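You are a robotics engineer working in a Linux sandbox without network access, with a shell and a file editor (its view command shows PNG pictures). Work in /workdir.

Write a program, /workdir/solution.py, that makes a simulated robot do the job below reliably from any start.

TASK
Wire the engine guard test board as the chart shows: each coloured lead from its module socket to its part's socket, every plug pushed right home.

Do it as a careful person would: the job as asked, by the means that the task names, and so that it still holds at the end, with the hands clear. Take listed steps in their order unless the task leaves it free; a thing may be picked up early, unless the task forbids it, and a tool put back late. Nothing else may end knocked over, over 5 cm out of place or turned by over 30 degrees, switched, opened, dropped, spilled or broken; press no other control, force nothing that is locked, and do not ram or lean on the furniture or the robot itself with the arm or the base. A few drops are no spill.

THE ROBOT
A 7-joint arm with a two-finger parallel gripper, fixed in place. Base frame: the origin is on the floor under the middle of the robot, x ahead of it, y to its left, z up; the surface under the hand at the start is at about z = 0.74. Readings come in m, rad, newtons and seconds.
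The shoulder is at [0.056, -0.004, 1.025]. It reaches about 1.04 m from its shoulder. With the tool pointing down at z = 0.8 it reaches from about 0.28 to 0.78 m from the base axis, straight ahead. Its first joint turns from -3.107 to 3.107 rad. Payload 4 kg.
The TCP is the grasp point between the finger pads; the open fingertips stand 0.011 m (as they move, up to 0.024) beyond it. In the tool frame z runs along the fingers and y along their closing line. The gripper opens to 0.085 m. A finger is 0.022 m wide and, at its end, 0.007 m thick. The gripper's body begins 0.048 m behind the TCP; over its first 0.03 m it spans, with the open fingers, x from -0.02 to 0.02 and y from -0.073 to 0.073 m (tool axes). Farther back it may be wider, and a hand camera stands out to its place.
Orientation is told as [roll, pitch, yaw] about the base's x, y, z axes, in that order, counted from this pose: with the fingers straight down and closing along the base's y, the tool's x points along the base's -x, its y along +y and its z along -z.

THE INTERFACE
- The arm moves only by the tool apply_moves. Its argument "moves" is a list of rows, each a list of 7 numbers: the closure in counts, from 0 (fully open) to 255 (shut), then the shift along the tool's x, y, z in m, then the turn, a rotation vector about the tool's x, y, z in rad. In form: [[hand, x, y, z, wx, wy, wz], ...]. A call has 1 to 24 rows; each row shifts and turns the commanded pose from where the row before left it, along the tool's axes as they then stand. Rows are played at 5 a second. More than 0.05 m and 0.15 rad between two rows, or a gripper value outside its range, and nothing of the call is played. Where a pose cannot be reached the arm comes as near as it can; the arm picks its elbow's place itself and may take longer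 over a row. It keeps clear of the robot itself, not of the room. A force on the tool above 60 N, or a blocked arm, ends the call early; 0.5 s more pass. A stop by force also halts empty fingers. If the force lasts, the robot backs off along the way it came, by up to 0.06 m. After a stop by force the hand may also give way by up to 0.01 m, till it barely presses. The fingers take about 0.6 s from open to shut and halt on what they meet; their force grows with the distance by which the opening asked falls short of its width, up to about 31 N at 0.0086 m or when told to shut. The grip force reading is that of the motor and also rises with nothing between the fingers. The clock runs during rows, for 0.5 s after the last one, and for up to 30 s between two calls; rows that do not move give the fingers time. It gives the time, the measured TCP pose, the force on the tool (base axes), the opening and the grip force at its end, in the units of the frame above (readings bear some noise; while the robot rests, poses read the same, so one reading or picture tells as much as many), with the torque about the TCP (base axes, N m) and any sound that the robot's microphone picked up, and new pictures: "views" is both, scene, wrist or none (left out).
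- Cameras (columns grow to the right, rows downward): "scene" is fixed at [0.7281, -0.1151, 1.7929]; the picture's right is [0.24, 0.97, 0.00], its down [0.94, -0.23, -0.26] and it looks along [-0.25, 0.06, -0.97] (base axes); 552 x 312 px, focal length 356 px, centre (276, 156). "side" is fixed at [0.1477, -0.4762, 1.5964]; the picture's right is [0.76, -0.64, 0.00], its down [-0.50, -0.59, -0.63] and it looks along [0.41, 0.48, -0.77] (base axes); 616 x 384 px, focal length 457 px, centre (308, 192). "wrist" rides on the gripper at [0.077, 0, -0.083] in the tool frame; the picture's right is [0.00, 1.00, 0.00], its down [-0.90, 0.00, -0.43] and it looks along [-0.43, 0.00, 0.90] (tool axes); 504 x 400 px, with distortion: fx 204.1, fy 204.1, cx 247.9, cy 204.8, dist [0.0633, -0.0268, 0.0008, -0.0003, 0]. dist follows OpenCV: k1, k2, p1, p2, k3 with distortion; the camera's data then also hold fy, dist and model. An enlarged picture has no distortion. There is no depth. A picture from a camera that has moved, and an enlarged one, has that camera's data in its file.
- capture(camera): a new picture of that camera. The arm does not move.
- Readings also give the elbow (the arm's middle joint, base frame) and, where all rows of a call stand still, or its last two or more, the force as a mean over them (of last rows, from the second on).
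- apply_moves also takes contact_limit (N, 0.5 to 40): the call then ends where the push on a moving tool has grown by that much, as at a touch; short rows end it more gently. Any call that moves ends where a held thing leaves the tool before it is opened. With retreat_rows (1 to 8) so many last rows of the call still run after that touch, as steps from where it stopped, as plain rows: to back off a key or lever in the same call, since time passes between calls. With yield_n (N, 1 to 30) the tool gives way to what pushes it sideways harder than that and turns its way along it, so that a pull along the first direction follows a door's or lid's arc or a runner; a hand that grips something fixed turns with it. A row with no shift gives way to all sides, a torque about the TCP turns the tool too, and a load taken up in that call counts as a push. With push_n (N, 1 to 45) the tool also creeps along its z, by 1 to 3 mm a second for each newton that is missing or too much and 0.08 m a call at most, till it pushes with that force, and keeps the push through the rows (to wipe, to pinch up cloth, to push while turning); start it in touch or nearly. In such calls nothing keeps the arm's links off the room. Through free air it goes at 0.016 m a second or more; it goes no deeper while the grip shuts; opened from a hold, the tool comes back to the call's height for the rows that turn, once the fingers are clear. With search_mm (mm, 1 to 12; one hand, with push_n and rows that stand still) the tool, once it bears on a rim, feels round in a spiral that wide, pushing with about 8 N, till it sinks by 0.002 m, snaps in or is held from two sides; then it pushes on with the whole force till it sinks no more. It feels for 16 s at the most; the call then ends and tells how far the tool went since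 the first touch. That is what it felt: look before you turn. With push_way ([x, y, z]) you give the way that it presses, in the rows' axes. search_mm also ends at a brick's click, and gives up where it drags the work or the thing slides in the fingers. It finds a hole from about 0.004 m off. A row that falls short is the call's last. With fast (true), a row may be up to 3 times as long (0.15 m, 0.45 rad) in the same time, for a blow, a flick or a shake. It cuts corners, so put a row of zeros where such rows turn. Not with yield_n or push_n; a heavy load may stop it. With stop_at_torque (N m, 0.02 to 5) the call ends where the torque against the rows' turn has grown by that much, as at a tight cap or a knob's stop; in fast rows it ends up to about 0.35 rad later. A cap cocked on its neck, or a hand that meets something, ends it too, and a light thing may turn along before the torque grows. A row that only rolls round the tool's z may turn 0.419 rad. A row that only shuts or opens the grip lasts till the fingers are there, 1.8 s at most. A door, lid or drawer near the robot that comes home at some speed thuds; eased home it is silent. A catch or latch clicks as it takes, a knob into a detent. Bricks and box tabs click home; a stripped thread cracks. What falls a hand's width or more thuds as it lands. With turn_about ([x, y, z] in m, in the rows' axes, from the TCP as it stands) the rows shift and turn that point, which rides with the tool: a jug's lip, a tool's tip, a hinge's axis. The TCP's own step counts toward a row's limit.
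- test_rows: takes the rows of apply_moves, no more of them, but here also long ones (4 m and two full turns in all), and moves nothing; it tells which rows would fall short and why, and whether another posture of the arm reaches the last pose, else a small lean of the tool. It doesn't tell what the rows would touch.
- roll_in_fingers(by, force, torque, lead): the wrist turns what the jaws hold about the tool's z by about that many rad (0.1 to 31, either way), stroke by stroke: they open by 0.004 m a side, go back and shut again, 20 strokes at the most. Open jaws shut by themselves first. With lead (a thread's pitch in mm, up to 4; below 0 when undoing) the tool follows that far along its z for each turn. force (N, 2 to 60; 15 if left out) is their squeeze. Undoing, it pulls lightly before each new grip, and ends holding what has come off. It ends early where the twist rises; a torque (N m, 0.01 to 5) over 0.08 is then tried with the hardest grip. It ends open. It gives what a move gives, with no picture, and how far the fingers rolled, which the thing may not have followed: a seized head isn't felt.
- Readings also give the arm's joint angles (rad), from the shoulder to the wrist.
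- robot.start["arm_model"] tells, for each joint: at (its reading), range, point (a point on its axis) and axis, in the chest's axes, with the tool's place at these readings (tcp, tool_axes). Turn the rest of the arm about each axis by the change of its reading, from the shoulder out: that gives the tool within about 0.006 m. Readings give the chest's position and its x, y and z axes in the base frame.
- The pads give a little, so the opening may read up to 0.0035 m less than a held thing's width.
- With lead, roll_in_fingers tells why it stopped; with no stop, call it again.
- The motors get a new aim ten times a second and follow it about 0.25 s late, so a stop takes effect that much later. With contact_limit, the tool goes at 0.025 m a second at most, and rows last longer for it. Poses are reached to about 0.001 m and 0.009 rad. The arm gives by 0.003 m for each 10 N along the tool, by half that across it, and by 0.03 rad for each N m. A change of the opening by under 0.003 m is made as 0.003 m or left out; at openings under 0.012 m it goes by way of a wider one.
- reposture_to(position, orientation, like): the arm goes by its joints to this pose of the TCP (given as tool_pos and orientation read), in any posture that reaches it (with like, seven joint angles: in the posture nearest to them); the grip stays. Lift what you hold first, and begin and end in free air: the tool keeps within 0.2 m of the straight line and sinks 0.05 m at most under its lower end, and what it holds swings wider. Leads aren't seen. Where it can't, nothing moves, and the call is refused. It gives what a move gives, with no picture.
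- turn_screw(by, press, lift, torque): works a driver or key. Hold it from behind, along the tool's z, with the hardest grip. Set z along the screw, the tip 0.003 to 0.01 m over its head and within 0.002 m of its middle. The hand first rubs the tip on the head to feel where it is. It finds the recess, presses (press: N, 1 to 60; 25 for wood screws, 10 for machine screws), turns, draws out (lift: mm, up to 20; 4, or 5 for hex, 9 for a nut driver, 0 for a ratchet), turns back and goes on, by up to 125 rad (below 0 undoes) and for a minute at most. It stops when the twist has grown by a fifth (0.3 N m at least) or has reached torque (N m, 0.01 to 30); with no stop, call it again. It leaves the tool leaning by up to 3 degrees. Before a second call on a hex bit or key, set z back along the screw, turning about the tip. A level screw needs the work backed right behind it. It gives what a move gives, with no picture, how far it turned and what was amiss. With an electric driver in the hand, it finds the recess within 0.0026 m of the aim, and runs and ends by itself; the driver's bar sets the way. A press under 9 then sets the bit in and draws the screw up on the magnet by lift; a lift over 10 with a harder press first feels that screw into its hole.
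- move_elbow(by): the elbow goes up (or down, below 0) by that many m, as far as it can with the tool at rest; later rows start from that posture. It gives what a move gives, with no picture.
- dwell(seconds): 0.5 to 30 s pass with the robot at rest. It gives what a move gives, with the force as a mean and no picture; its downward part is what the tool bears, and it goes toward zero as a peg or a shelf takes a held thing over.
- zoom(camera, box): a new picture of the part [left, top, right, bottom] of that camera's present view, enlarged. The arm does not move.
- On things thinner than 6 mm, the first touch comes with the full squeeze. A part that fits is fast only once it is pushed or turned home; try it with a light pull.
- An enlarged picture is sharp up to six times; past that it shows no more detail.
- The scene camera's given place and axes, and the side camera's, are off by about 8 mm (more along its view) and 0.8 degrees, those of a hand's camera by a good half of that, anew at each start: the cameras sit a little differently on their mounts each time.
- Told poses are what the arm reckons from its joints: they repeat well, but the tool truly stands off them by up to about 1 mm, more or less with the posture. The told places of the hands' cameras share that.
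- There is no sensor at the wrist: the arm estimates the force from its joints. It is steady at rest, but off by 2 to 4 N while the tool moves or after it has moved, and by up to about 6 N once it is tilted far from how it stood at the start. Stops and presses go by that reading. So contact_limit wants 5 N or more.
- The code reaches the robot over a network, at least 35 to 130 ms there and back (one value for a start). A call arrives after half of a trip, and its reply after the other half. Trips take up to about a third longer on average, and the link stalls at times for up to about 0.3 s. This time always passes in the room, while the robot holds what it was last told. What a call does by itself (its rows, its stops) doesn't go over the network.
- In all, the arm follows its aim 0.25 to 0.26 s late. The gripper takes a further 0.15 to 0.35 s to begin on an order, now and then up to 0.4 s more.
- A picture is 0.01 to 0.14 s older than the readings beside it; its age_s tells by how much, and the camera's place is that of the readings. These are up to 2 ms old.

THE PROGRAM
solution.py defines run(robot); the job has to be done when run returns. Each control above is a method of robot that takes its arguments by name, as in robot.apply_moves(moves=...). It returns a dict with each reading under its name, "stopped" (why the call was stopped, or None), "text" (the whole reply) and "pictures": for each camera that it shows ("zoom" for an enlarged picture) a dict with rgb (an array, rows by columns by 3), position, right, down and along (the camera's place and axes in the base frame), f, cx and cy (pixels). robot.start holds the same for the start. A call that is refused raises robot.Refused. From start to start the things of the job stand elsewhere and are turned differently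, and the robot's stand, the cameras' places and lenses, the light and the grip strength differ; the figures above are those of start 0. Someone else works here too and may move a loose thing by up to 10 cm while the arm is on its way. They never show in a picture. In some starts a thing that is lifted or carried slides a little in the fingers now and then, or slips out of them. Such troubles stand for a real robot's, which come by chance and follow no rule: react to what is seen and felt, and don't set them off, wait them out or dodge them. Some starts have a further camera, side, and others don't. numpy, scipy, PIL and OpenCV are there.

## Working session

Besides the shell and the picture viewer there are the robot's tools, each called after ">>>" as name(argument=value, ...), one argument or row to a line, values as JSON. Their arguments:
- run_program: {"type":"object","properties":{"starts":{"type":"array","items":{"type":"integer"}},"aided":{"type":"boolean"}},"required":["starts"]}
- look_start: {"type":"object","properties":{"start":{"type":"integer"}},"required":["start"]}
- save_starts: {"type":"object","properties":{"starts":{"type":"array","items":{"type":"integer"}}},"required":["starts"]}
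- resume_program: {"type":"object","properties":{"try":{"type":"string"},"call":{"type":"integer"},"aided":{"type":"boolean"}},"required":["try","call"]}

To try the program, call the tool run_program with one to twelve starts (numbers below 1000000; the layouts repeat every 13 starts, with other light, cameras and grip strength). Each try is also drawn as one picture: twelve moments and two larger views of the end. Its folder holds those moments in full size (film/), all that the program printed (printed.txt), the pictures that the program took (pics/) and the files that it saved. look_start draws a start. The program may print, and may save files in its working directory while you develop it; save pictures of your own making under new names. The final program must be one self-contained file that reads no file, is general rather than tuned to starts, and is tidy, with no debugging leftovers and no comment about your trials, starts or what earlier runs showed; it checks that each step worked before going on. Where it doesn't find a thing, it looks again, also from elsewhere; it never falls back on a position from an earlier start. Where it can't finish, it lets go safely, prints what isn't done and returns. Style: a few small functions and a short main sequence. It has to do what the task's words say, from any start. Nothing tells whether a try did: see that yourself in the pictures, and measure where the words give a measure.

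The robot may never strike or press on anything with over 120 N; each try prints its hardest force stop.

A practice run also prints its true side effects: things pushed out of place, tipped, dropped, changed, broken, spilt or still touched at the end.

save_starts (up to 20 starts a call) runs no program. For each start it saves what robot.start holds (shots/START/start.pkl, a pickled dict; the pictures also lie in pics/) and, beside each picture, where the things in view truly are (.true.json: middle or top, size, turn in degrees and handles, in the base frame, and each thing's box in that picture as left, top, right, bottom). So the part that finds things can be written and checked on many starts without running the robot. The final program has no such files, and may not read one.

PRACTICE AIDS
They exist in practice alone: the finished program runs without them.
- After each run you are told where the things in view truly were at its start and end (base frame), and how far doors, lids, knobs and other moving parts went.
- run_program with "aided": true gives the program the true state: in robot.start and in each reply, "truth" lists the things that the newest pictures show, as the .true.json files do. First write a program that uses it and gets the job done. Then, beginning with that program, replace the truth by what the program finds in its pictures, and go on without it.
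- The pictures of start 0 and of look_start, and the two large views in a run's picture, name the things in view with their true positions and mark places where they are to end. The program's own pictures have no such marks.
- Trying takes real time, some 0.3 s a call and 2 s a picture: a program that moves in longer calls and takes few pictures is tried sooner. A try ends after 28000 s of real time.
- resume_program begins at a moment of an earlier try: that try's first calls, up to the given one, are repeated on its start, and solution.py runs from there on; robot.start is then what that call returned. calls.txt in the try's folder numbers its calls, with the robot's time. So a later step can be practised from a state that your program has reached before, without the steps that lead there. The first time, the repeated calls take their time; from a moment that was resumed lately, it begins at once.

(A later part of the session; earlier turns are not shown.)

```bash
cd /workdir && cat src/d*.py src/e*.py
```

```text
# ---------------------------------------------------------------- the board

def find_rings(view, middle, half, pitch):
    """Centres of the socket rings, dark or glaring, on the level plane through `middle`."""
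    grid = plane_grid(middle, half, pitch)
    grey = view.sample(view.rgb.mean(2, dtype=np.float32), grid, np.nan)
    n = int(0.0105 / pitch)
    radius = np.hypot(*np.mgrid[-n:n + 1, -n:n + 1]) * pitch
    inked = np.maximum(0.0022 - radius, 0.0005 - abs(radius - RING_RADIUS))
    pattern = cv2.GaussianBlur(np.clip(inked / pitch + 0.5, 0, 1).astype(np.float32), (0, 0), 1)
    unseen = cv2.dilate(np.isnan(grey).astype(np.uint8), np.ones_like(pattern, np.uint8))[n:-n, n:-n]
    match = abs(cv2.matchTemplate(np.nan_to_num(grey), pattern, cv2.TM_CCOEFF_NORMED)) * (1 - unseen)
    peaks = (match == cv2.dilate(match, np.ones_like(pattern, np.uint8))) & (match > 0.55)
    rings = []
    for i, j in np.argwhere(peaks[1:-1, 1:-1]) + 1:
        fine = [(c - a) / (2 * (2 * b - a - c) + 1e-9) for a, b, c in (match[i - 1:i + 2, j], match[i, j - 1:j + 2])]
        rings.append(grid[i + n, j + n] + pitch * np.array([*fine, 0.0]))
    return np.array(rings).reshape(-1, 3)


def match_sockets(rings):
    """The board frame that puts the most sockets on these rings, or None. They may be a little out of scale."""
    best, most = None, 8.5
    for (a, b), (p, q) in itertools.product(itertools.combinations(rings, 2), itertools.permutations(SOCKETS, 2)):
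        scale = np.linalg.norm(b - a) / np.linalg.norm(q - p)
        if np.linalg.norm(q - p) > 0.12 and abs(scale - 1) < 0.12:
            axes = turn(UP * (heading(b - a) - heading(q - p)))
            board = Frame((a + b - scale * axes @ (p + q)) / 2, axes)
            gaps = np.linalg.norm(board.point(scale * SOCKETS)[:, None] - rings, axis=2).min(1)
            score = np.sum(np.clip(1.5 - gaps / 0.004, 0, 1))
            if score > most:
                best, most = board, score
    return best


def spot_board(arm):
    """The board's rough frame, from a search over the table."""
    for height, x, y in itertools.product((0.36, 0.28), (0.62, 0.72, 0.52), (-0.05, 0.1, -0.2)):
        middle = np.array([x, y, TABLE_Z + BOARD_HEIGHT])
        arm.go(next(arm.viewing_poses(middle, middle + [-0.03, 0.0, height], 1.3 * height), arm.aim), rest=2)
        board = match_sockets(find_rings(arm.zoom(middle, 1.3 * height), middle, (0.22, 0.28), 0.0007))
        if board:
            return board
    return None


def fit_board(arm, board):
    """Fits the board's frame and the wrist camera's mounting to the sockets, seen from all sides.
    Gives the frame, or None where the sockets don't bear it out, and the views."""
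    middle, views, rings = board.point(SOCKETS.mean(0)), [], []
    for lean, spin, aside in BOARD_VIEWS:
        axes, aim = tool_axes(lean, spin), middle + aside * board.axes[:, 1]
        arm.go(Frame(aim - axes @ (arm.mount.at + [-0.05, 0.0, 0.24]), axes), rest=3)
        views.append(arm.zoom((aim + middle) / 2, 0.3))
        rings += [(views[-1], views[-1].project(ring)) for ring in find_rings(views[-1], middle, (0.17, 0.17), 0.0004)]

    def placed(x):
        return board.nudged(np.r_[x[:3], 0.0, 0.0, x[3]])

    def offsets(x):
        sockets = placed(x).point(SOCKETS)
        return np.array([view.project(sockets, view.told.nudged(x[4:])) - pixel for view, pixel in rings])

    def misfit(x, sockets):
        return offsets(x)[np.arange(len(rings)), sockets].ravel()

    if len(rings) < 30:
        return None, views
    fit = np.zeros(10)
    for loss in ("soft_l1", "soft_l1", "cauchy"):
        nearest = np.linalg.norm(offsets(fit), axis=2).argmin(1)
        fit = least_squares(misfit, fit, args=[nearest], loss=loss, x_scale=0.01).x
    agreeing = np.linalg.norm(offsets(fit), axis=2) < 2.5
    if agreeing.sum() < 30 or agreeing.any(0).sum() < 10:
        return None, views
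    arm.mount_error = fit[4:]
    for view in views:
        view.camera = view.told.nudged(arm.mount_error)
    return placed(fit), views


class Ground(namedtuple("Ground", "board heights")):
    """A height map of what stands on the table, in the board's frame, in cells of a millimetre."""

    def cells(self, points):
        local = self.board.local(points)
        index = np.clip((local[..., :2] + MAP_HALF) * 1000, 0, len(self.heights) - 1).astype(int)
        return index[..., 0], index[..., 1], local[..., 2]

    def room(self, points):
        """How high each point is above it."""
        i, j, z = self.cells(points)
        return z - self.heights[i, j]

    def hand_room(self, tool, width):
        return min(self.room(tool.point(points)).min() for points in hand_points(width))

    def with_balls(self, centres, radius):
        offsets = plane_grid(np.zeros(3), (radius, radius), 0.0007).reshape(-1, 3)
        offsets = offsets[np.linalg.norm(offsets, axis=1) < radius]
        offsets[:, 2] = np.sqrt(radius ** 2 - np.sum(offsets ** 2, 1))
        i, j, z = self.cells(np.reshape(centres, (-1, 1, 3)) + offsets)
        heights = self.heights.copy()
        np.maximum.at(heights, (i, j), z.astype(np.float32))
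        return Ground(self.board, heights)

    def lowered(self, depth):
        return Ground(self.board, self.heights - depth)

    def widened(self, margin):
        return Ground(self.board, cv2.dilate(self.heights, np.ones((2 * int(margin * 1000) + 1,) * 2, np.uint8)))


class Bench:
    """What is known of the table: the board, the chart and where the plugs were last seen."""

    def __init__(self, board, views):
        self.board, self.table_z = board, board.at[2] - BOARD_HEIGHT
        patch = plane_grid(board.point([-0.02, 0.0, 0.0]), (0.05, 0.1), 0.004)
        self.grey = np.nanmedian([v.sample(v.rgb.astype(np.float32), patch, np.nan) for v in views], (0, 1, 2))
        self.holes = board.point(np.r_[SOCKETS, RACK_HOLES])
        self.last_seen = {colour: [] for colour in COLOURS}
        self.wiring, self.missed, self.laid = None, [], []
        self.tiles, self.racked, self.plugged, self.unseated = {}, {}, {}, {}
        self.vain_presses = [0] * len(SOCKETS)
        self.set_chart(board.times(CHART_PLACE))

    def set_chart(self, chart):
        self.chart = chart
        self.fixtures = [Box(self.board, *fixture) for fixture in FIXTURES + [TABLE]] + [Box(chart, *CHART_SHEET)]
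        heights = np.full((int(2000 * MAP_HALF),) * 2, -BOARD_HEIGHT, np.float32)
        for low, high, _ in FIXTURES + SURROUNDINGS:
            (i, j), (k, m) = ((np.array([low[:2], high[:2]]) + MAP_HALF) * 1000).round().astype(int)
            heights[i:k, j:m] = np.maximum(heights[i:k, j:m], high[2])
        sheet = chart.point(plane_grid(np.mean(CHART_SHEET[:2], 0), np.ptp(CHART_SHEET[:2], axis=0)[:2] / 2, 0.003))
        self.bare = Ground(self.board, heights).with_balls(sheet, 0.004)
        self.airspace = self.bare.widened(0.015)

    def partner(self, socket):
        """The socket at the other end of this one's lead."""
        return next(i for i, colour in enumerate(self.wiring) if i != socket and colour == self.wiring[socket])

    def anchored(self, socket):
        return self.partner(socket) in self.plugged

    def strike_off(self, socket):
        """Notes that the plug in this socket has to be put in anew."""
        self.plugged.pop(socket, None)
        self.unseated[self.wiring[socket]] = [self.holes[socket] + PLUG_LENGTH / 2 * UP]

    def alike(self, colour, wary):
        """The fixed things that could be mistaken for this colour's lead; the board is one only for the wary."""
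        return [box for box in self.fixtures[0 if wary else 1:] if colour in box.alike]

    def distance(self, points):
        """How far points are from the nearest fixed thing."""
        return np.min([box.distance(points) for box in self.fixtures], 0)

    def ground(self, but=None):
        """The height map with the standing plugs, but for one at this place."""
        holes = [plug.at for plug in self.plugged.values()] + [self.board.point(RACK_HOLES[i]) for i in self.racked]
        tops = [hole + 0.022 * UP for hole in holes if but is None or np.linalg.norm((hole - but)[:2]) > 0.008]
        return self.bare.with_balls(tops, 0.01)

    def passable(self, poses):
        """Whether the nearly shut hand passes over all fixed things on its way through these poses."""
        return all(self.bare.hand_room(pose, 0.03) > 0.02 for pose in path(poses, 0.04))

    def clear(self, pose):
        """Whether the open hand is well away from everything here."""
        x, _, z = self.board.local(pose.point(hand_points(WIDE_OPEN)[1])).T
        return self.airspace.hand_room(pose, WIDE_OPEN) > 0.02 and not np.any((x > SHELF[0]) & (z > SHELF[1]))


def route(arm, bench, goal):
    """Poses that lead to the goal clear of the furniture and within the arm's reach, or None."""
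    for up, back in ((0.0, 0.0), (0.05, 0.0), (0.06, 0.08), (0.1, 0.18)):
        shift = up * UP - back * bench.board.axes[:, 0]
        goals = [arm.aim.moved(shift), goal.moved(shift), goal] if up else [goal]
        if all(map(bench.clear, path([arm.aim, *goals], 0.03))) and arm.can(goals):
            return goals
    return None


def look(arm, bench, point, eye, span):
    """An enlarged picture of `point` taken from `eye`, or None if the camera can't get there."""
    for pose in itertools.islice(filter(bench.clear, arm.viewing_poses(point, eye, span)), 0, 20, 3):
        goals = route(arm, bench, pose)
        if goals and arm.go(*goals, rest=2):
            return arm.zoom(point, span)
    return None


def match_chart(bench, views):
    """The chart's frame and the colour of each of its dots, or None where the views leave doubt."""
    painted, blots, rng = [c for c in COLOURS if c != "white"], [], np.random.default_rng(0)
    for view in views:
        image, open_sight = view.balanced(bench.grey), view.ranges(hand_boxes(view.tool, view.width)[:7], 0.003) > 1
        blots.append(np.dstack([thickness(likeness(image, colour) * open_sight) for colour in painted]))

    def radii(view, blot, dots):
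        return view.sample(blot, dots) * np.linalg.norm(dots - view.camera.at, axis=-1) / view.f

    chart = bench.board.times(CHART_PLACE)
    for scale in (1.0, 0.2, 0.05):
        x, y, yaw = scale * rng.uniform(-1, 1, (3, 20000, 1)) * np.reshape([0.06, 0.1, 0.3], (3, 1, 1))
        at, axes = chart.at + np.hstack([x, y, 0 * x]), turn(yaw * UP) @ chart.axes
        dots = at[:, None] + CHART_DOTS @ axes.transpose(0, 2, 1)
        best = sum(radii(v, cv2.GaussianBlur(b.max(-1), (0, 0), 2), dots).sum(1) for v, b in zip(views, blots)).argmax()
        chart = Frame(at[best], axes[best])
    sizes = np.max([[radii(v, b[..., k].copy(), dots[best][None])[0] for k in range(len(painted))]
                    for v, b in zip(views, blots)], 0)
    wiring = [painted[size.argmax()] if size.max() > 0.004 else "white" for size in sizes.T]
    return (chart, wiring) if sorted(wiring[:6]) == sorted(wiring[6:]) == sorted(COLOURS) else None


def read_chart(arm, bench):
    """The lead colour that the chart shows for each socket, or None."""
    views = []
    for eye in ((-0.07, 0.0, 0.3), (-0.08, 0.1, 0.26), (-0.08, -0.1, 0.26), (-0.14, 0.0, 0.24), (-0.02, 0.0, 0.34)):
        views += filter(None, [look(arm, bench, bench.chart.at, bench.board.point(eye), 0.58)])
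        found = views and (match_chart(bench, views[-1:]) or match_chart(bench, views))
        if found:
            bench.set_chart(found[0])
            return found[1]
    return None

# ---------------------------------------------------------------- finding plugs

Sighting = namedtuple("Sighting", "plug standing views")


def plug_box(plug):
    return Box(plug, (-0.008, -0.008, -PLUG_LENGTH - 0.001), (0.008, 0.008, 0.001))


def upright(hole, sleeve=0.0):
    """The frame of a plug that is home in a hole."""
    return Frame(hole, turn(UP * sleeve) @ turn([np.pi, 0.0, 0.0]))


def top_seen(view, mask, hole):
    """How much of the mask lies where the top face of a plug in this hole would be."""
    return view.sample(mask, plane_grid(hole + PLUG_LENGTH * UP, (0.0045, 0.0045), 0.001)).mean()


def outline(at, axes, eye):
    """Points on the outlines of plugs (at: n x 3, axes: n x 3 x 3) as seen from `eye`, and outward normals.
    The last eight are on the sleeve."""
    fillet, taper = 0.0011, 0.013
    arc, heights = np.linspace(0.2, np.pi - 0.2, 11)[:, None], np.linspace(-0.002, -0.026, 10)[:, None]
    at, sleeve, axis = at[:, None], axes[:, None, :, 0], axes[:, None, :, 2]
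    points, normals = [], []
    for way, z in ((1, -fillet), (-1, fillet - PLUG_LENGTH)):
        sight = unit(at + z * axis - eye)
        facing = np.sum(axis * sight, -1, keepdims=True)
        side = unit(np.cross(axis, sight))
        normal = unit(side * abs(facing) * np.cos(arc) + way * np.cross(sight, side) * np.sin(arc))
        rim = side * np.cos(arc) - way * np.sign(facing) * np.cross(side, axis) * np.sin(arc)
        points.append(at + z * axis + (PLUG_RADIUS + taper * z - fillet) * rim + fillet * normal)
        normals.append(normal)
    cylinders = ((axis, PLUG_RADIUS + taper * heights, at + heights * axis),
                 (sleeve, SLEEVE_RADIUS, at + SLEEVE_Z * axis + np.linspace(0.01, 0.016, 4)[:, None] * sleeve))
    for line, size, middles in cylinders:
        side = unit(np.cross(line, middles - eye))
        points += [middles + size * side, middles - size * side]
        normals += [side, -side]
    return np.concatenate(points, 1), np.concatenate(normals, 1)


def lead_mask(bench, view, colour):
    """How much each pixel looks like this colour's lead. Over the board, only a pinker tint tells the white one."""
    image = view.balanced(bench.grey)
    mask = likeness(image, colour)
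    pale = colour == "white" and (mask > 0) & (view.ranges(bench.fixtures[:1], 0.001) < 1)
    if np.sum(pale) > 5000:
        red, green, blue = cv2.GaussianBlur(image, (0, 0), 1.5)[pale].T
        tint = np.sqrt(red * blue) / green
        mask[pale] *= ramp(tint - np.median(tint), 0.008, 0.008)
    return mask


class Silhouette:
    """What one view shows of the plugs of one colour, but for the `known` ones."""

    def __init__(self, bench, view, colour, known=()):
        self.view, self.image = view, view.balanced(bench.grey)
        self.free = view.ranges(bench.fixtures + hand_boxes(view.tool, view.width + 0.003)[:7])
        self.mask = lead_mask(bench, view, colour) * (view.ranges(map(plug_box, known)) > self.free - 0.001)
        self.soft = cv2.GaussianBlur(self.mask, (0, 0), view.f / 250)

    def visible(self, points):
        return self.view.sample(self.free, points) > np.linalg.norm(points - self.view.camera.at, axis=-1) - 0.004

    def contrast(self, at, axes, gap):
        """For each plug pose and outline point, how much more of the colour lies inside than outside."""
        points, normals = outline(at, axes, self.view.camera.at)
        inside, outside = (self.view.sample(self.soft, points + g * normals) for g in (-gap, gap))
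        return np.where(self.visible(points), inside * (1.25 - outside), 0.4)

    def edges(self, plug, search):
        """The outline's points and normals, how far out the picture has each edge, and how clear it is."""
        points, normals = (a[0] for a in outline(plug.at[None], plug.axes[None], self.view.camera.at))
        steps = np.arange(-search - 0.0008, search + 0.00085, 0.0001)
        lines = points[:, None] + steps[:, None] * normals[:, None]
        colours, mask = np.sqrt(self.view.sample(self.image, lines) + 0.02), self.view.sample(self.mask, lines)
        change = colours[:, 10:-6] - colours[:, 6:-10]
        slope = np.linalg.norm(change - 0.7 * change.mean(-1, keepdims=True), axis=-1)
        clear = slope * (0.03 + mask[:, :-16]) * (1.3 - mask[:, 16:]) * (1 - 0.4 * (steps[8:-8] / search) ** 2)
        near = slope ** 4 * (abs(np.arange(slope.shape[1]) - clear.argmax(1)[:, None]) <= 3) + 1e-15
        weights = np.clip(clear.max(1) / 0.02 - 0.15, 0, 1) * self.visible(points + 0.001 * normals)
        return points, normals, near @ steps[8:-8] / near.sum(1), weights


def blobs(bench, view, colour, known=(), wary=True):
    """Rough places of the things in a view that have this colour and a plug's thickness, the thickest first.
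    A wary search leaves out white ones over the board."""
    floor = view.ranges(bench.fixtures)
    alike = bench.alike(colour, wary) + hand_boxes(view.tool, view.width)[:7]
    mask = lead_mask(bench, view, colour) * (view.ranges(alike + [*map(plug_box, known)], 0.003) > floor)
    radius = thickness(mask) * (np.minimum(floor, 1) - 0.015) / view.f
    _, patch = cv2.connectedComponents((radius > 0.003).astype(np.uint8))
    radius[np.isin(patch, patch[radius > 0.016])] = 0
    radius = cv2.GaussianBlur(radius, (0, 0), 0.002 * view.f / np.median(floor))
    places = []
    while radius.max() > 0.0036:
        row, column = np.unravel_index(radius.argmax(), radius.shape)
        places.append(view.camera.at + view.ray([column, row]) * (floor[row, column] - 0.011))
        cv2.circle(radius, (int(column), int(row)), int(0.022 * view.f / floor[row, column]), 0, -1)
    return places


def best_poses(shapes, at, axes, gap, count, part=slice(0, -8)):
    score = sum(s.contrast(at, axes, gap)[:, part].mean(1) for s in shapes)
    return [Frame(at[i], axes[i]) for i in np.argsort(-score)[:count]]


def scatter(plug, shift, swing, count, rng):
    """Poses round a plug's, turned about its middle; the first is its own."""
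    noise = rng.normal(size=(count, 6)) * (np.arange(count) > 0)[:, None]
    axes = plug.axes @ turn(swing * noise[:, 3:] * [1, 1, 0])
    return plug.point(PLUG_MIDDLE) + shift * noise[:, :3] - axes @ PLUG_MIDDLE, axes


def with_sleeve(shapes, plug, flips=(0, np.pi)):
    """The same body, with its pin and sleeve on the sides where the pictures show the sleeve."""
    axes = np.array([plug.axes @ turn([flip, 0, 0]) @ turn(UP * angle)
                     for flip in flips for angle in np.arange(0, 2 * np.pi, 0.13)])
    return best_poses(shapes, plug.point(PLUG_MIDDLE) - axes @ PLUG_MIDDLE, axes, 0.0013, 1, slice(-8, None))[0]


def snap(shapes, plug, stiffness=np.zeros((6, 6))):
    """Moves a plug's outline onto the pictures' edges, against a stiffness that holds it where it is.
    Gives the pose and the share of the edges in sight that agree."""
    start, damping = plug, np.diag([0.1] * 3 + [2e-5] * 3 + [3])
    stiffness = np.pad(stiffness, (0, 1))
    for search in (0.002, 0.002, 0.0014, 0.001, 0.001, 0.0007):
        points, normals, gaps, clear = map(np.concatenate, zip(*(s.edges(plug, search) for s in shapes)))
        normals = normals @ plug.axes
        slopes = np.c_[normals, np.cross(plug.local(points), normals), np.ones(len(gaps))]
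        change, pull = np.zeros(7), stiffness @ np.r_[plug.change_to(start), 0.0]
        for _ in range(5):
            weighted = slopes.T * clear / (1 + (4 * (gaps - slopes @ change) / search) ** 2)
            change = np.linalg.solve(weighted @ slopes + damping + stiffness, weighted @ gaps + pull)
        plug = plug.nudged(change[:6])
    return plug, np.sum((abs(gaps - slopes @ change) < 0.0004) * clear) / max(len(gaps), 25 * len(shapes))


def standing_plug(shapes, hole):
    """The plug that the views show standing in this hole, or None; and how sure that is."""
    outs = np.arange(-0.002, 0.017, 0.0005)
    scores = np.array([[top_seen(s.view, s.mask, hole + out * UP) for s in shapes] for out in outs])
    at, axes = hole + outs[:, None] * UP, np.tile(upright(hole).axes, (len(outs), 1, 1))
    plug = with_sleeve(shapes, best_poses(shapes, at, axes, 0.0012, 1, slice(11, 22))[0], [0])
    plug, agreeing = snap(shapes, plug, np.diag([20, 20, 0, 0.02, 0.02, 0]))
    has_top = scores.mean(1).max() > 0.55 and scores.min(1).max() > 0.25
    return (plug, agreeing + 0.27) if has_top and agreeing > 0.13 else (None, 0)


def lying_plug(bench, shapes, near):
    """The plug that the views show near this place, or None; and how sure that is."""
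    rng = np.random.default_rng(0)
    grid = near + np.mgrid[-10:11, -10:11, -10:21].transpose(1, 2, 3, 0) * 0.002
    depth = [np.where(s.visible(grid), s.view.sample(thickness(s.mask), grid) / s.view.f
                      * np.linalg.norm(grid - s.view.camera.at, axis=-1), 0.003) for s in shapes]
    core = np.mean(np.minimum(depth, PLUG_RADIUS), 0) - 0.04 * np.linalg.norm((grid - near)[..., :2], axis=-1)
    core[bench.distance(grid) < 0.004] = -1
    middles = grid.reshape(-1, 3)[rng.choice(np.argsort(-core.ravel())[:80], 3000)]
    axes = Rotation.random(3000, random_state=0).as_matrix()
    guesses = best_poses(shapes, middles - axes @ PLUG_MIDDLE, axes, 0.002, 5)
    for shift, swing in ((0.003, 0.2), (0.002, 0.12), (0.001, 0.08), (0.0006, 0.04)):
        guesses = [best_poses(shapes, *scatter(g, shift, swing, 100, rng), 0.0015, 1)[0] for g in guesses]
    plug, agreeing = max((snap(shapes, with_sleeve(shapes, g)) for g in guesses), key=lambda fit: fit[1])
    return (plug, agreeing) if agreeing > 0.37 else (None, 0)


def close_views(arm, bench, point, span=0.11, height=0.2):
    """Enlarged pictures of a place from four sides, each as slanting as the things round it allow.
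    Near the board the hand keeps higher, as wired leads arch up there."""
    x, y, _ = bench.board.local(point)
    height, views = max(height, 0.27 * (x > -0.25 and abs(y) < 0.21)), []
    for side in (0, 1, 2, 3):
        for slant in (0.65, 0.4, 0.15):
            way = bench.board.axes @ (UP + np.tan(slant) * level(side * np.pi / 2))
            eye = point + way * max(bench.table_z + height - point[2], 0.16)
            hidden = bench.distance(point + np.arange(0.008, 0.2, 0.002)[:, None] * way).min() < 0.002
            view = None if hidden and slant > 0.2 else look(arm, bench, point, eye, span)
            if view:
                views.append(view)
                break
    return views


def examine(arm, bench, colour, place, known):
    """A close look at a place where a plug seems to be; gives the sighting or None."""
    views = close_views(arm, bench, place)
    if len(views) < 2:
        return None
    shapes = [Silhouette(bench, view, colour, known) for view in views]
    fits = [standing_plug(shapes, hole) for hole in bench.holes if np.linalg.norm((hole - place)[:2]) < 0.025]
    plug, _ = max(fits + [lying_plug(bench, shapes, place)], key=lambda fit: fit[1])
    if plug is None or any(plug_box(other).distance(plug.point(PLUG_MIDDLE)) < 0.003 for other in known):
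        return None
    return Sighting(plug, bench.distance(plug.point(PIN_TIP)) < -0.004 and plug.axes[2, 2] < -0.9, views)


def survey(arm, bench, tile, aside=0.0):
    """Looks over one part of the table and notes which plugs stand in the holes that it shows well."""
    x, y = tile
    middle = bench.board.point([x, y, -BOARD_HEIGHT])
    view = look(arm, bench, middle, bench.board.point([x - 0.03 - aside, 0.78 * y + np.copysign(aside, y), 0.31]), 0.44)
    if view:
        image = view.balanced(bench.grey)
        masks = {colour: likeness(image, colour) for colour in COLOURS}
        bench.tiles[tile] = view, masks
        for index, hole in enumerate(bench.board.point(RACK_HOLES)):
            if np.linalg.norm(hole - middle) < 0.2:
                bench.racked[index] = max(COLOURS, key=lambda colour: top_seen(view, masks[colour], hole))
                if top_seen(view, masks[bench.racked[index]], hole) < 0.6:
                    del bench.racked[index]
    return view


def likely_places(bench, view, colour, known):
    """Where plugs of this colour seem to be: first those in the racks, then the loose ones in this view."""
    racked = [upright(bench.board.point(RACK_HOLES[i])) for i, c in bench.racked.items() if c == colour]
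    return [plug.point(PLUG_MIDDLE) for plug in racked] + blobs(bench, view, colour, known + racked)


def find_plugs(arm, bench, colour, count):
    """Sightings of up to `count` plugs of this colour that aren't wired yet. If there is none, it looks again
    from elsewhere."""
    found, examined, wired = [], [], list(bench.plugged.values())

    def remoteness(tile):
        return min([np.linalg.norm(bench.board.local(p)[:2] - tile) for p in bench.last_seen[colour]], default=0)

    def places():
        yield from bench.unseated.get(colour, [])
        for aside in (0.0, 0.06):
            for tile in sorted(TILES, key=remoteness):
                view = survey(arm, bench, tile, aside)
                yield from likely_places(bench, view, colour, wired + [s.plug for s in found])[:4] if view else []
            if found:
                break
            view = survey(arm, bench, BOARD_TILE, aside)
            yield from blobs(bench, view, colour, wired, wary=False)[:4] if view else []

    for place in places():
        taken = [plug_box(s.plug).distance(place) < 0.008 for s in found]
        if not any(taken + [np.linalg.norm(place - other) < 0.012 for other in examined]):
            examined.append(place)
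            found += filter(None, [examine(arm, bench, colour, place, wired + [s.plug for s in found])])
        if len(found) == count:
            break
    bench.last_seen[colour] = [s.plug.at for s in found] or examined[:2] + bench.last_seen[colour][-1:]
    return found
```

```bash
cd /workdir && cat src/f*.py
```

```text
# ---------------------------------------------------------------- planning

Grasp = namedtuple("Grasp", "cost tool held opening thickness from_plug", defaults=[0.0])
Plan = namedtuple("Plan", "grasp onward end tether seat", defaults=[None])


@functools.lru_cache
def grips(slant):
    """Places of the TCP in a plug's frame for fingers that slant so much to its pin, and how firmly each holds."""
    axes, tip = turn([0.0, slant, 0.0]), fingertip(2 * PLUG_RADIUS)
    ends = np.array([[x, 0.0, z] for x in np.arange(-0.014, 0.0141, 0.001) for z in np.arange(-0.028, -0.001, 0.001)])
    x, _, z = np.moveaxis((np.arange(-0.027, 0, 0.001)[:, None] * UP - ends[:, None]) @ axes, -1, 0)
    within = np.minimum(0.011 - abs(x), -z)
    hold = np.minimum(np.clip(within / 0.003, 0, 1).sum(1), 13) + 300 * np.minimum(within.max(1), 0.009)
    good = (hold > 6) & (ends[:, 2] + 0.011 * abs(np.sin(slant)) < -0.002)
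    return (ends - tip * axes[:, 2])[good], hold[good]


def carve(bench, views, middle, half, wary=True):
    """For each lead colour, the points round `middle` where the views that can tell all show it."""
    ticks = np.arange(-half, half, 0.002)
    grid = np.stack(np.meshgrid(ticks, ticks, np.arange(0.002, 0.04 + half, 0.002)), -1).reshape(-1, 3)
    grid += [middle[0], middle[1], bench.table_z]
    votes = np.zeros((len(grid), len(COLOURS)), np.int8)
    for view in views:
        free = view.ranges(bench.fixtures + hand_boxes(view.tool, view.width + 0.003)[:7])
        verdict = np.dstack([np.where(cv2.dilate(lead_mask(bench, view, colour), np.ones((3, 3))) < 0.5, -9,
                                      view.ranges(bench.alike(colour, wary), 0.002) > free)
                             for colour in COLOURS])
        column, row = (np.clip(view.project(grid), -1, free.shape[::-1]).round().astype(int) + 1).T
        seen = np.pad(free, 1)[row, column] > np.linalg.norm(grid - view.camera.at, axis=1) - 0.003
        votes[seen] += np.pad(verdict, ((1, 1), (1, 1), (0, 0))).astype(np.int8)[row[seen], column[seen]]
    clouds = [grid[filled] for filled in votes.T >= min(3, len(views))]
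    return {colour: points[bench.distance(points) > 0.001] for colour, points in zip(COLOURS, clouds)}


def strays(bench, sighting):
    """A height map of the cords and other plugs round a plug."""
    plug = sighting.plug
    points = np.concatenate(list(carve(bench, sighting.views, plug.point(PLUG_MIDDLE), 0.044).values()))
    own = plug.point([[0, 0, z] for z in np.arange(-0.026, 0, 0.002)] + [[0.006, 0, SLEEVE_Z], [0.012, 0, SLEEVE_Z]])
    apart = np.linalg.norm((points[:, None] - own)[..., :2], axis=-1).min(1) > 0.009
    return Ground(bench.board, np.full_like(bench.bare.heights, -1)).with_balls(points[apart], 0.0015)


def grasps(bench, sighting, rng):
    """The ways to take a plug that leave the hand room, the best first."""
    plug, soft, found = sighting.plug, strays(bench, sighting), []
    sleeve = plug.point([[x, 0.0, SLEEVE_Z] for x in np.arange(0.008, SLEEVE_END + 0.003, 0.002)])
    hard = bench.ground(but=plug.at).widened(0.001).lowered(0.0007).with_balls(sleeve, SLEEVE_RADIUS + 0.0003)
    level_roll = heading(np.cross(UP, plug.axes[:, 2]) @ plug.axes) - np.pi / 2
    for roll, slant in itertools.product(level_roll + np.arange(24) * np.pi / 12, np.radians(SLANTS)):
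        rolled = plug.axes @ turn(UP * roll)
        axes, (places, holds) = rolled @ turn([0.0, slant, 0.0]), grips(slant)
        places = plug.at + places @ rolled.T
        if axes[2, 2] > -0.55 or abs(axes[2, 1]) > 0.52 or not in_reach(Frame(places[0], axes)):
            continue
        for opening, penalty in ((0.03, 0), (0.021, 2)):
            fingers = np.r_[hand_points(opening)[0], hand_points(2 * PLUG_RADIUS)[0]] @ axes.T
            free = np.flatnonzero(hard.room(places[:, None] + fingers[np.argsort(fingers[:, 2])[:60]]).min(1) > 0)
            free = free[hard.room(places[free, None] + fingers).min(1, initial=1) > 0]
            if len(free):
                costs = np.sqrt(np.sum(soft.room(places[free, None] + fingers) < 0, 1)) - holds[free]
                tool = Frame(places[free[costs.argmin()]], axes)
                if hard.hand_room(tool, opening) > 0:
                    cost = costs.min() + penalty + 12 * abs(axes[2, 1]) + 4 * (1 + axes[2, 2]) + rng.uniform(0, 1.5)
                    found.append(Grasp(cost, tool, tool.inverse().times(plug), opening, PLUG_GRIP))
    return sorted(found, key=lambda grasp: grasp.cost)


def cord_stretches(points, plugs, rng):
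    """Thin, straight stretches among the points: their middles, directions and distances along the cord from a plug."""
    nodes = np.r_[plugs, rng.permutation(points)[:200]]
    gaps = np.linalg.norm(nodes[:, None] - nodes, axis=-1)
    lengths = dijkstra(gaps + 4 * np.maximum(gaps - 0.018, 0), indices=range(len(plugs)), min_only=True)[len(plugs):]
    for point, length in zip(nodes[len(plugs):], lengths - lengths.min(initial=9.0)):
        stretch = points[np.linalg.norm(points - point, axis=1) < 0.016]
        middle = stretch.mean(0)
        spread, ways = np.linalg.eigh((stretch - middle).T @ (stretch - middle) / len(stretch))
        if len(stretch) > 20 and spread[2] > 0.0075 ** 2 and spread[1] < 0.0026 ** 2:
            yield middle, ways[:, 2], length


def cord_grasps(bench, clouds, colour, rng):
    """The ways to pinch this colour's cord and no other, the best first: near a plug, so that the two hang apart."""
    ground, tip, found = bench.ground().widened(0.002), fingertip(0.0), []
    others = np.concatenate([points for c, points in clouds.items() if c != colour])
    virtual_plug = Frame(np.array([PLUG_LENGTH / 2, 0.0, 0.016]), turn([0.0, np.pi / 2, 0.0]))
    for middle, along, from_plug in cord_stretches(clouds[colour], bench.last_seen[colour], rng):
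        outward = (level(heading(middle)), np.sign(along @ middle) * along)
        leans = [lean * way for lean in (0.0, 0.3, 0.6, -0.35) for way in outward]
        for lean, sign in itertools.product(leans[1:], (1, -1)):
            z = unit(lean * [1, 1, 0] - UP)
            y = sign * unit(np.cross(z, along))
            tool = Frame(middle - (tip - 0.012) * z, np.c_[np.cross(y, z), y, z])
            if abs(z @ along) > 0.75 or not in_reach(tool):
                continue
            tool = tool.moved(max(0.0, -0.0015 - ground.hand_room(tool, 0.024)) * UP)
            cord = tool.local(middle + np.linspace(-0.012, 0.012, 25)[:, None] * along)
            hold = np.clip((tip - cord[:, 2]) / 0.006, 0, 1) @ (abs(cord[:, :2]) < [0.011, 0.005]).all(1)
            span = Box(tool, (-0.014, -0.028, tip - 0.045), (0.014, 0.028, tip + 0.004))
            own = clouds[colour][np.linalg.norm(np.cross(clouds[colour] - middle, along), axis=1) > 0.006]
            crowding = 4 * np.sqrt(np.sum(span.distance(others) < 0)) + np.sqrt(np.sum(span.distance(own) < 0))
            cost = crowding - min(hold, 12) + 5 * np.linalg.norm(lean) + 120 * min(from_plug, 0.2) + rng.uniform(0, 2)
            found += [Grasp(cost, tool, virtual_plug, 0.024, CORD_GRIP, from_plug)] * int(hold > 3)
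    return sorted(found, key=lambda grasp: grasp.cost)


def stage(bench, socket):
    """The place in front of a part's socket where its lead's other plug is to wait."""
    return bench.board.point([-0.31, 1.6 * SOCKETS[socket][1], -BOARD_HEIGHT])


def lane(bench, socket):
    """Points along the way from a part's socket to its waiting place."""
    return np.linspace(stage(bench, socket), bench.holes[socket], 6)[:4]


def curl(bench, sighting, colour):
    """The way round (1: anticlockwise from above) that a standing plug's cord bends where it leaves the sleeve."""
    cord = carve(bench, sighting.views, sighting.plug.at, 0.06, wary=False)[colour]
    points = sighting.plug.local(cord) - [SLEEVE_END, 0.0, SLEEVE_Z]
    points = points[points[:, 0] > 0]
    if len(points) < 2:
        return 1.0
    piece = fclusterdata(points, 0.003, criterion="distance")
    return np.copysign(1, -points[piece == piece[np.linalg.norm(points, axis=1).argmin()], 1].mean())


def stands_in(bench, sighting, socket):
    return sighting.standing and np.linalg.norm(sighting.plug.at - bench.holes[socket]) < 0.02


def pinched(bench, socket, views):
    """If another lead's cord runs under the plug in this socket, the socket of that lead's end to be moved."""
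    rim = bench.holes[socket] + 0.002 * UP + 0.0105 * np.array([[level(a) for a in np.arange(0, 2 * np.pi, 0.1)]])
    shares = {None: 0.03}
    for other, colour in zip(MODULE_SOCKETS, bench.wiring):
        if colour != bench.wiring[socket]:
            share = np.sort([view.sample(lead_mask(bench, view, colour), rim) for view in views], 0)[1].mean()
            shares[other if bench.anchored(other) else bench.partner(other)] = share / (3 if colour == "white" else 1)
    return max(shares, key=shares.get)


def seats(bench, socket, grasp, ground, unwind):
    """The frames, with their costs, in which a grasped plug can go into a socket: with its cord towards the robot,
    or turned on by about `unwind` to take a loop of cord off its pin."""
    sleeve = heading(-bench.board.axes[:, 0]) - 0.4 * np.sign(SOCKETS[socket][1]) * (socket in PART_SOCKETS)
    sleeve = heading(grasp.tool.axes @ grasp.held.axes[:, 0]) + unwind if unwind else sleeve
    for turned in (0.0, 0.3, -0.3, 0.6, -0.6, 0.9, -0.9):
        seat = upright(bench.holes[socket], sleeve + turned)
        tool = seat.moved(0.004 * UP).times(grasp.held.inverse())
        right_way = unwind * (lean_and_spin(tool)[1] - lean_and_spin(grasp.tool)[1]) >= 0
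        if right_way and tool.axes[2, 2] < -0.55 and in_reach(tool) and ground.hand_room(tool, RELEASE_OPENING) > 0.002:
            yield 4 * abs(turned) + 10 * (1 + tool.axes[2, 2]), seat


def free_spots(bench, grasp, tether):
    """Places on the open table that leave a grasped cord nearly straight from `tether`, and their costs."""
    spots = bench.board.point(plane_grid(np.array([-0.11, 0.02, -BOARD_HEIGHT]), (0.23, 0.37), 0.02).reshape(-1, 3))
    slack = 0.255 - min(grasp.from_plug, 0.11) - np.linalg.norm(spots - tether, axis=1)
    good = (bench.bare.widened(0.045).room(spots) > -0.001) & (slack > 0) & (slack < 0.16)
    spots, costs = spots[good], 1.3 * slack[good] + 1.1 * np.linalg.norm(spots[good] - grasp.tool.at, axis=1)
    for socket in bench.plugged:
        if not bench.anchored(socket) and np.linalg.norm(bench.holes[socket] - tether) > 0.01:
            costs += 3 * np.clip(0.06 - np.linalg.norm(spots[:, None] - lane(bench, socket), axis=-1).min(1), 0, 1)
    around = spots[:, None] + plane_grid(np.zeros(3), (0.04, 0.04), 0.003).reshape(-1, 3)
    clutter = [view.sample(np.max(list(masks.values()), 0), around).mean(1) for view, masks in bench.tiles.values()]
    return spots, costs + np.max(clutter, 0, initial=0)


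def layings(bench, grasp, tether):
    """Tool poses that lay a grasped plug on the table, the best first: turned so that it can be taken again for
    plugging in, but little, with its sleeve towards `tether`, so that the cord lets it lie, and not as before."""
    held, ground = grasp.held, bench.ground()
    slant = np.arctan2(held.axes[0, 2], held.axes[2, 2])
    side = 1 if slant > -0.1 else -1
    spots, costs = free_spots(bench, grasp, tether)
    pins = np.arange(0, 2 * np.pi, np.pi / 18)
    turns = np.array([tilted(pin + (side < 0) * np.pi, np.clip(side * np.pi / 2 - slant, -0.65, 0.85)) for pin in pins])
    costs = costs[:, None] - 0.1 * unit(tether - spots) @ (turns @ held.axes[:, 0]).T
    costs -= 0.15 * turns @ held.axes[:, 2] @ grasp.tool.axes @ held.axes[:, 2]
    for before in bench.laid:
        costs += np.outer(np.clip(0.5 - 3 * np.linalg.norm(spots - before.at, axis=1), 0, 1),
                          np.clip(turns @ held.axes[:, 2] @ before.axes[:, 2], 0, 1))
    ends = held.point([[0, 0, PIN_LENGTH], [0, 0, 0], [0, 0, -PLUG_LENGTH], [SLEEVE_END, 0, SLEEVE_Z]])
    lowest = min(np.min(hand_points(2 * PLUG_RADIUS)[0] @ turns[0, 2]),
                 np.min(ends @ turns[0, 2] - [0.002, 0.007, 0.007, 0.005]))
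    for i, j in zip(*np.unravel_index(np.argsort(costs, axis=None), costs.shape)):
        tool = Frame(spots[i] - turns[j] @ held.point(PLUG_MIDDLE) * [1, 1, 0] + (0.002 - lowest) * UP, turns[j])
        poses = [tool] + [Frame(spots[i] + 0.028 * UP, tilted(pins[j] + off, lean))
                          for off, lean in ((-0.2, 0.97), (0.2, 0.97), (0, 0.5))]
        if all(map(in_reach, poses)) and all(ground.hand_room(pose, 0.03) > 0 for pose in poses):
            yield tool


def aloft(bench, point, height, like=None):
    """A pose in reach with the TCP at this height over the board's top, above `point` or on its near side;
    where it can be, turned like another."""
    x, y, _ = bench.board.local(point)
    lean, spin = lean_and_spin(like) if like else (np.zeros(2), 0.0)
    for back in np.arange(0.0, 0.3, 0.03):
        at = bench.board.point([min(x, 0.09) - back, y, height])
        for pose in itertools.chain((Frame(at, tool_axes(lean * share, spin)) for share in (1, 0.5)),
                                    leaning_poses(at, np.zeros(3), spin)):
            if posture(pose)[1] > 0.05 and bench.clear(pose):
                return pose
    return PARKED


def hoisting(bench, mate, landing, end):
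    """Poses that take a lead up until its other plug hangs free, and then set that plug down at `landing`."""
    return [aloft(bench, mate, 0.2), aloft(bench, mate, 0.42),
            aloft(bench, landing, 0.42, end), aloft(bench, landing, 0.27, end)]


def worth_trying(bench, grasp):
    """Whether no grasp like this one has missed, and few others at this place."""
    near = [tool.change_to(grasp.tool) for tool in bench.missed if np.linalg.norm(tool.at - grasp.tool.at) < 0.025]
    return len(near) < 3 and all(np.linalg.norm(change[3:]) > 0.3 for change in near)


def tether_of(bench, socket):
    """Where the other end of this socket's lead is plugged in, or else is to wait."""
    return bench.holes[bench.partner(socket)] if bench.anchored(socket) else stage(bench, socket)


def plug_plans(bench, socket, seen, rng, aside):
    """What could be done next with a lead's plugs, the best first: to plug one in, unless it is to go aside,
    or else to lay one better."""
    standing, ground, options = [s for s in seen if s.standing], bench.ground(), []
    for sighting in standing or seen:
        mate = next((s for s in seen if s is not sighting), sighting).plug.at
        looped = bench.anchored(socket) and stands_in(bench, sighting, socket)
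        unwind = UNWINDING * curl(bench, sighting, bench.wiring[socket]) if looped else 0.0
        found = [grasp for grasp in grasps(bench, sighting, rng) if worth_trying(bench, grasp)]
        options += [(grasp.cost + LAY_COST, grasp, mate, None) for grasp in found[:6]]
        for grasp in found[:80 if looped else 40] * (len(standing) < 2 and not aside):
            options += [(grasp.cost + cost, grasp, mate, seat)
                        for cost, seat in itertools.islice(seats(bench, socket, grasp, ground, unwind), 2)]
    for _, grasp, mate, seat in sorted(options, key=lambda option: option[0]):
        tether = mate if len(standing) == 2 else tether_of(bench, socket)
        for end in [seat.times(grasp.held.inverse())] if seat else itertools.islice(layings(bench, grasp, tether), 3):
            held_fast = bench.anchored(socket) or len(standing) == 2
            lift = [end.moved(HOVER * UP)] if held_fast else hoisting(bench, mate, tether, end)
            yield Plan(grasp, lift + [end.moved(0.065 * UP)], end, tether, seat)


def cord_plans(arm, bench, socket, rng):
    """Plans to lift a lead by its cord, near where its plugs were seen, and to lay it on the open table."""
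    colour, tether, held_fast = bench.wiring[socket], tether_of(bench, socket), bench.anchored(socket)
    for outward, place in itertools.product((0.04, -0.05), sorted(bench.last_seen[colour], key=np.linalg.norm)[:3]):
        middle = np.r_[place[:2] + outward * unit((place - bench.board.at)[:2]), bench.table_z + 0.04]
        views = close_views(arm, bench, middle, 0.26, 0.28)
        found = cord_grasps(bench, carve(bench, views, middle, 0.1), colour, rng) if len(views) > 1 else []
        found = [grasp for grasp in found if grasp.from_plug < 0.14 or not held_fast]
        for grasp in [grasp for grasp in found if worth_trying(bench, grasp)][:8]:
            for end in itertools.islice(layings(bench, grasp, tether), 1):
                lift = [end.moved(HOVER * UP)] if held_fast else hoisting(bench, grasp.tool.at, tether, end)
                yield Plan(grasp, lift + [end.moved(0.065 * UP)], end, tether)


def first_passable(arm, bench, plans):
    """The first plan that the arm can carry out clear of the furniture, with the route to its grasp; or two Nones."""
    for plan in plans:
        over = plan.grasp.tool.moved(HOVER * UP)
        if bench.passable([over, *plan.onward]):
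            goals = route(arm, bench, over)
            if goals and arm.can([*goals, plan.grasp.tool, over, *plan.onward, plan.end]):
                return plan, goals
    return None, None
```

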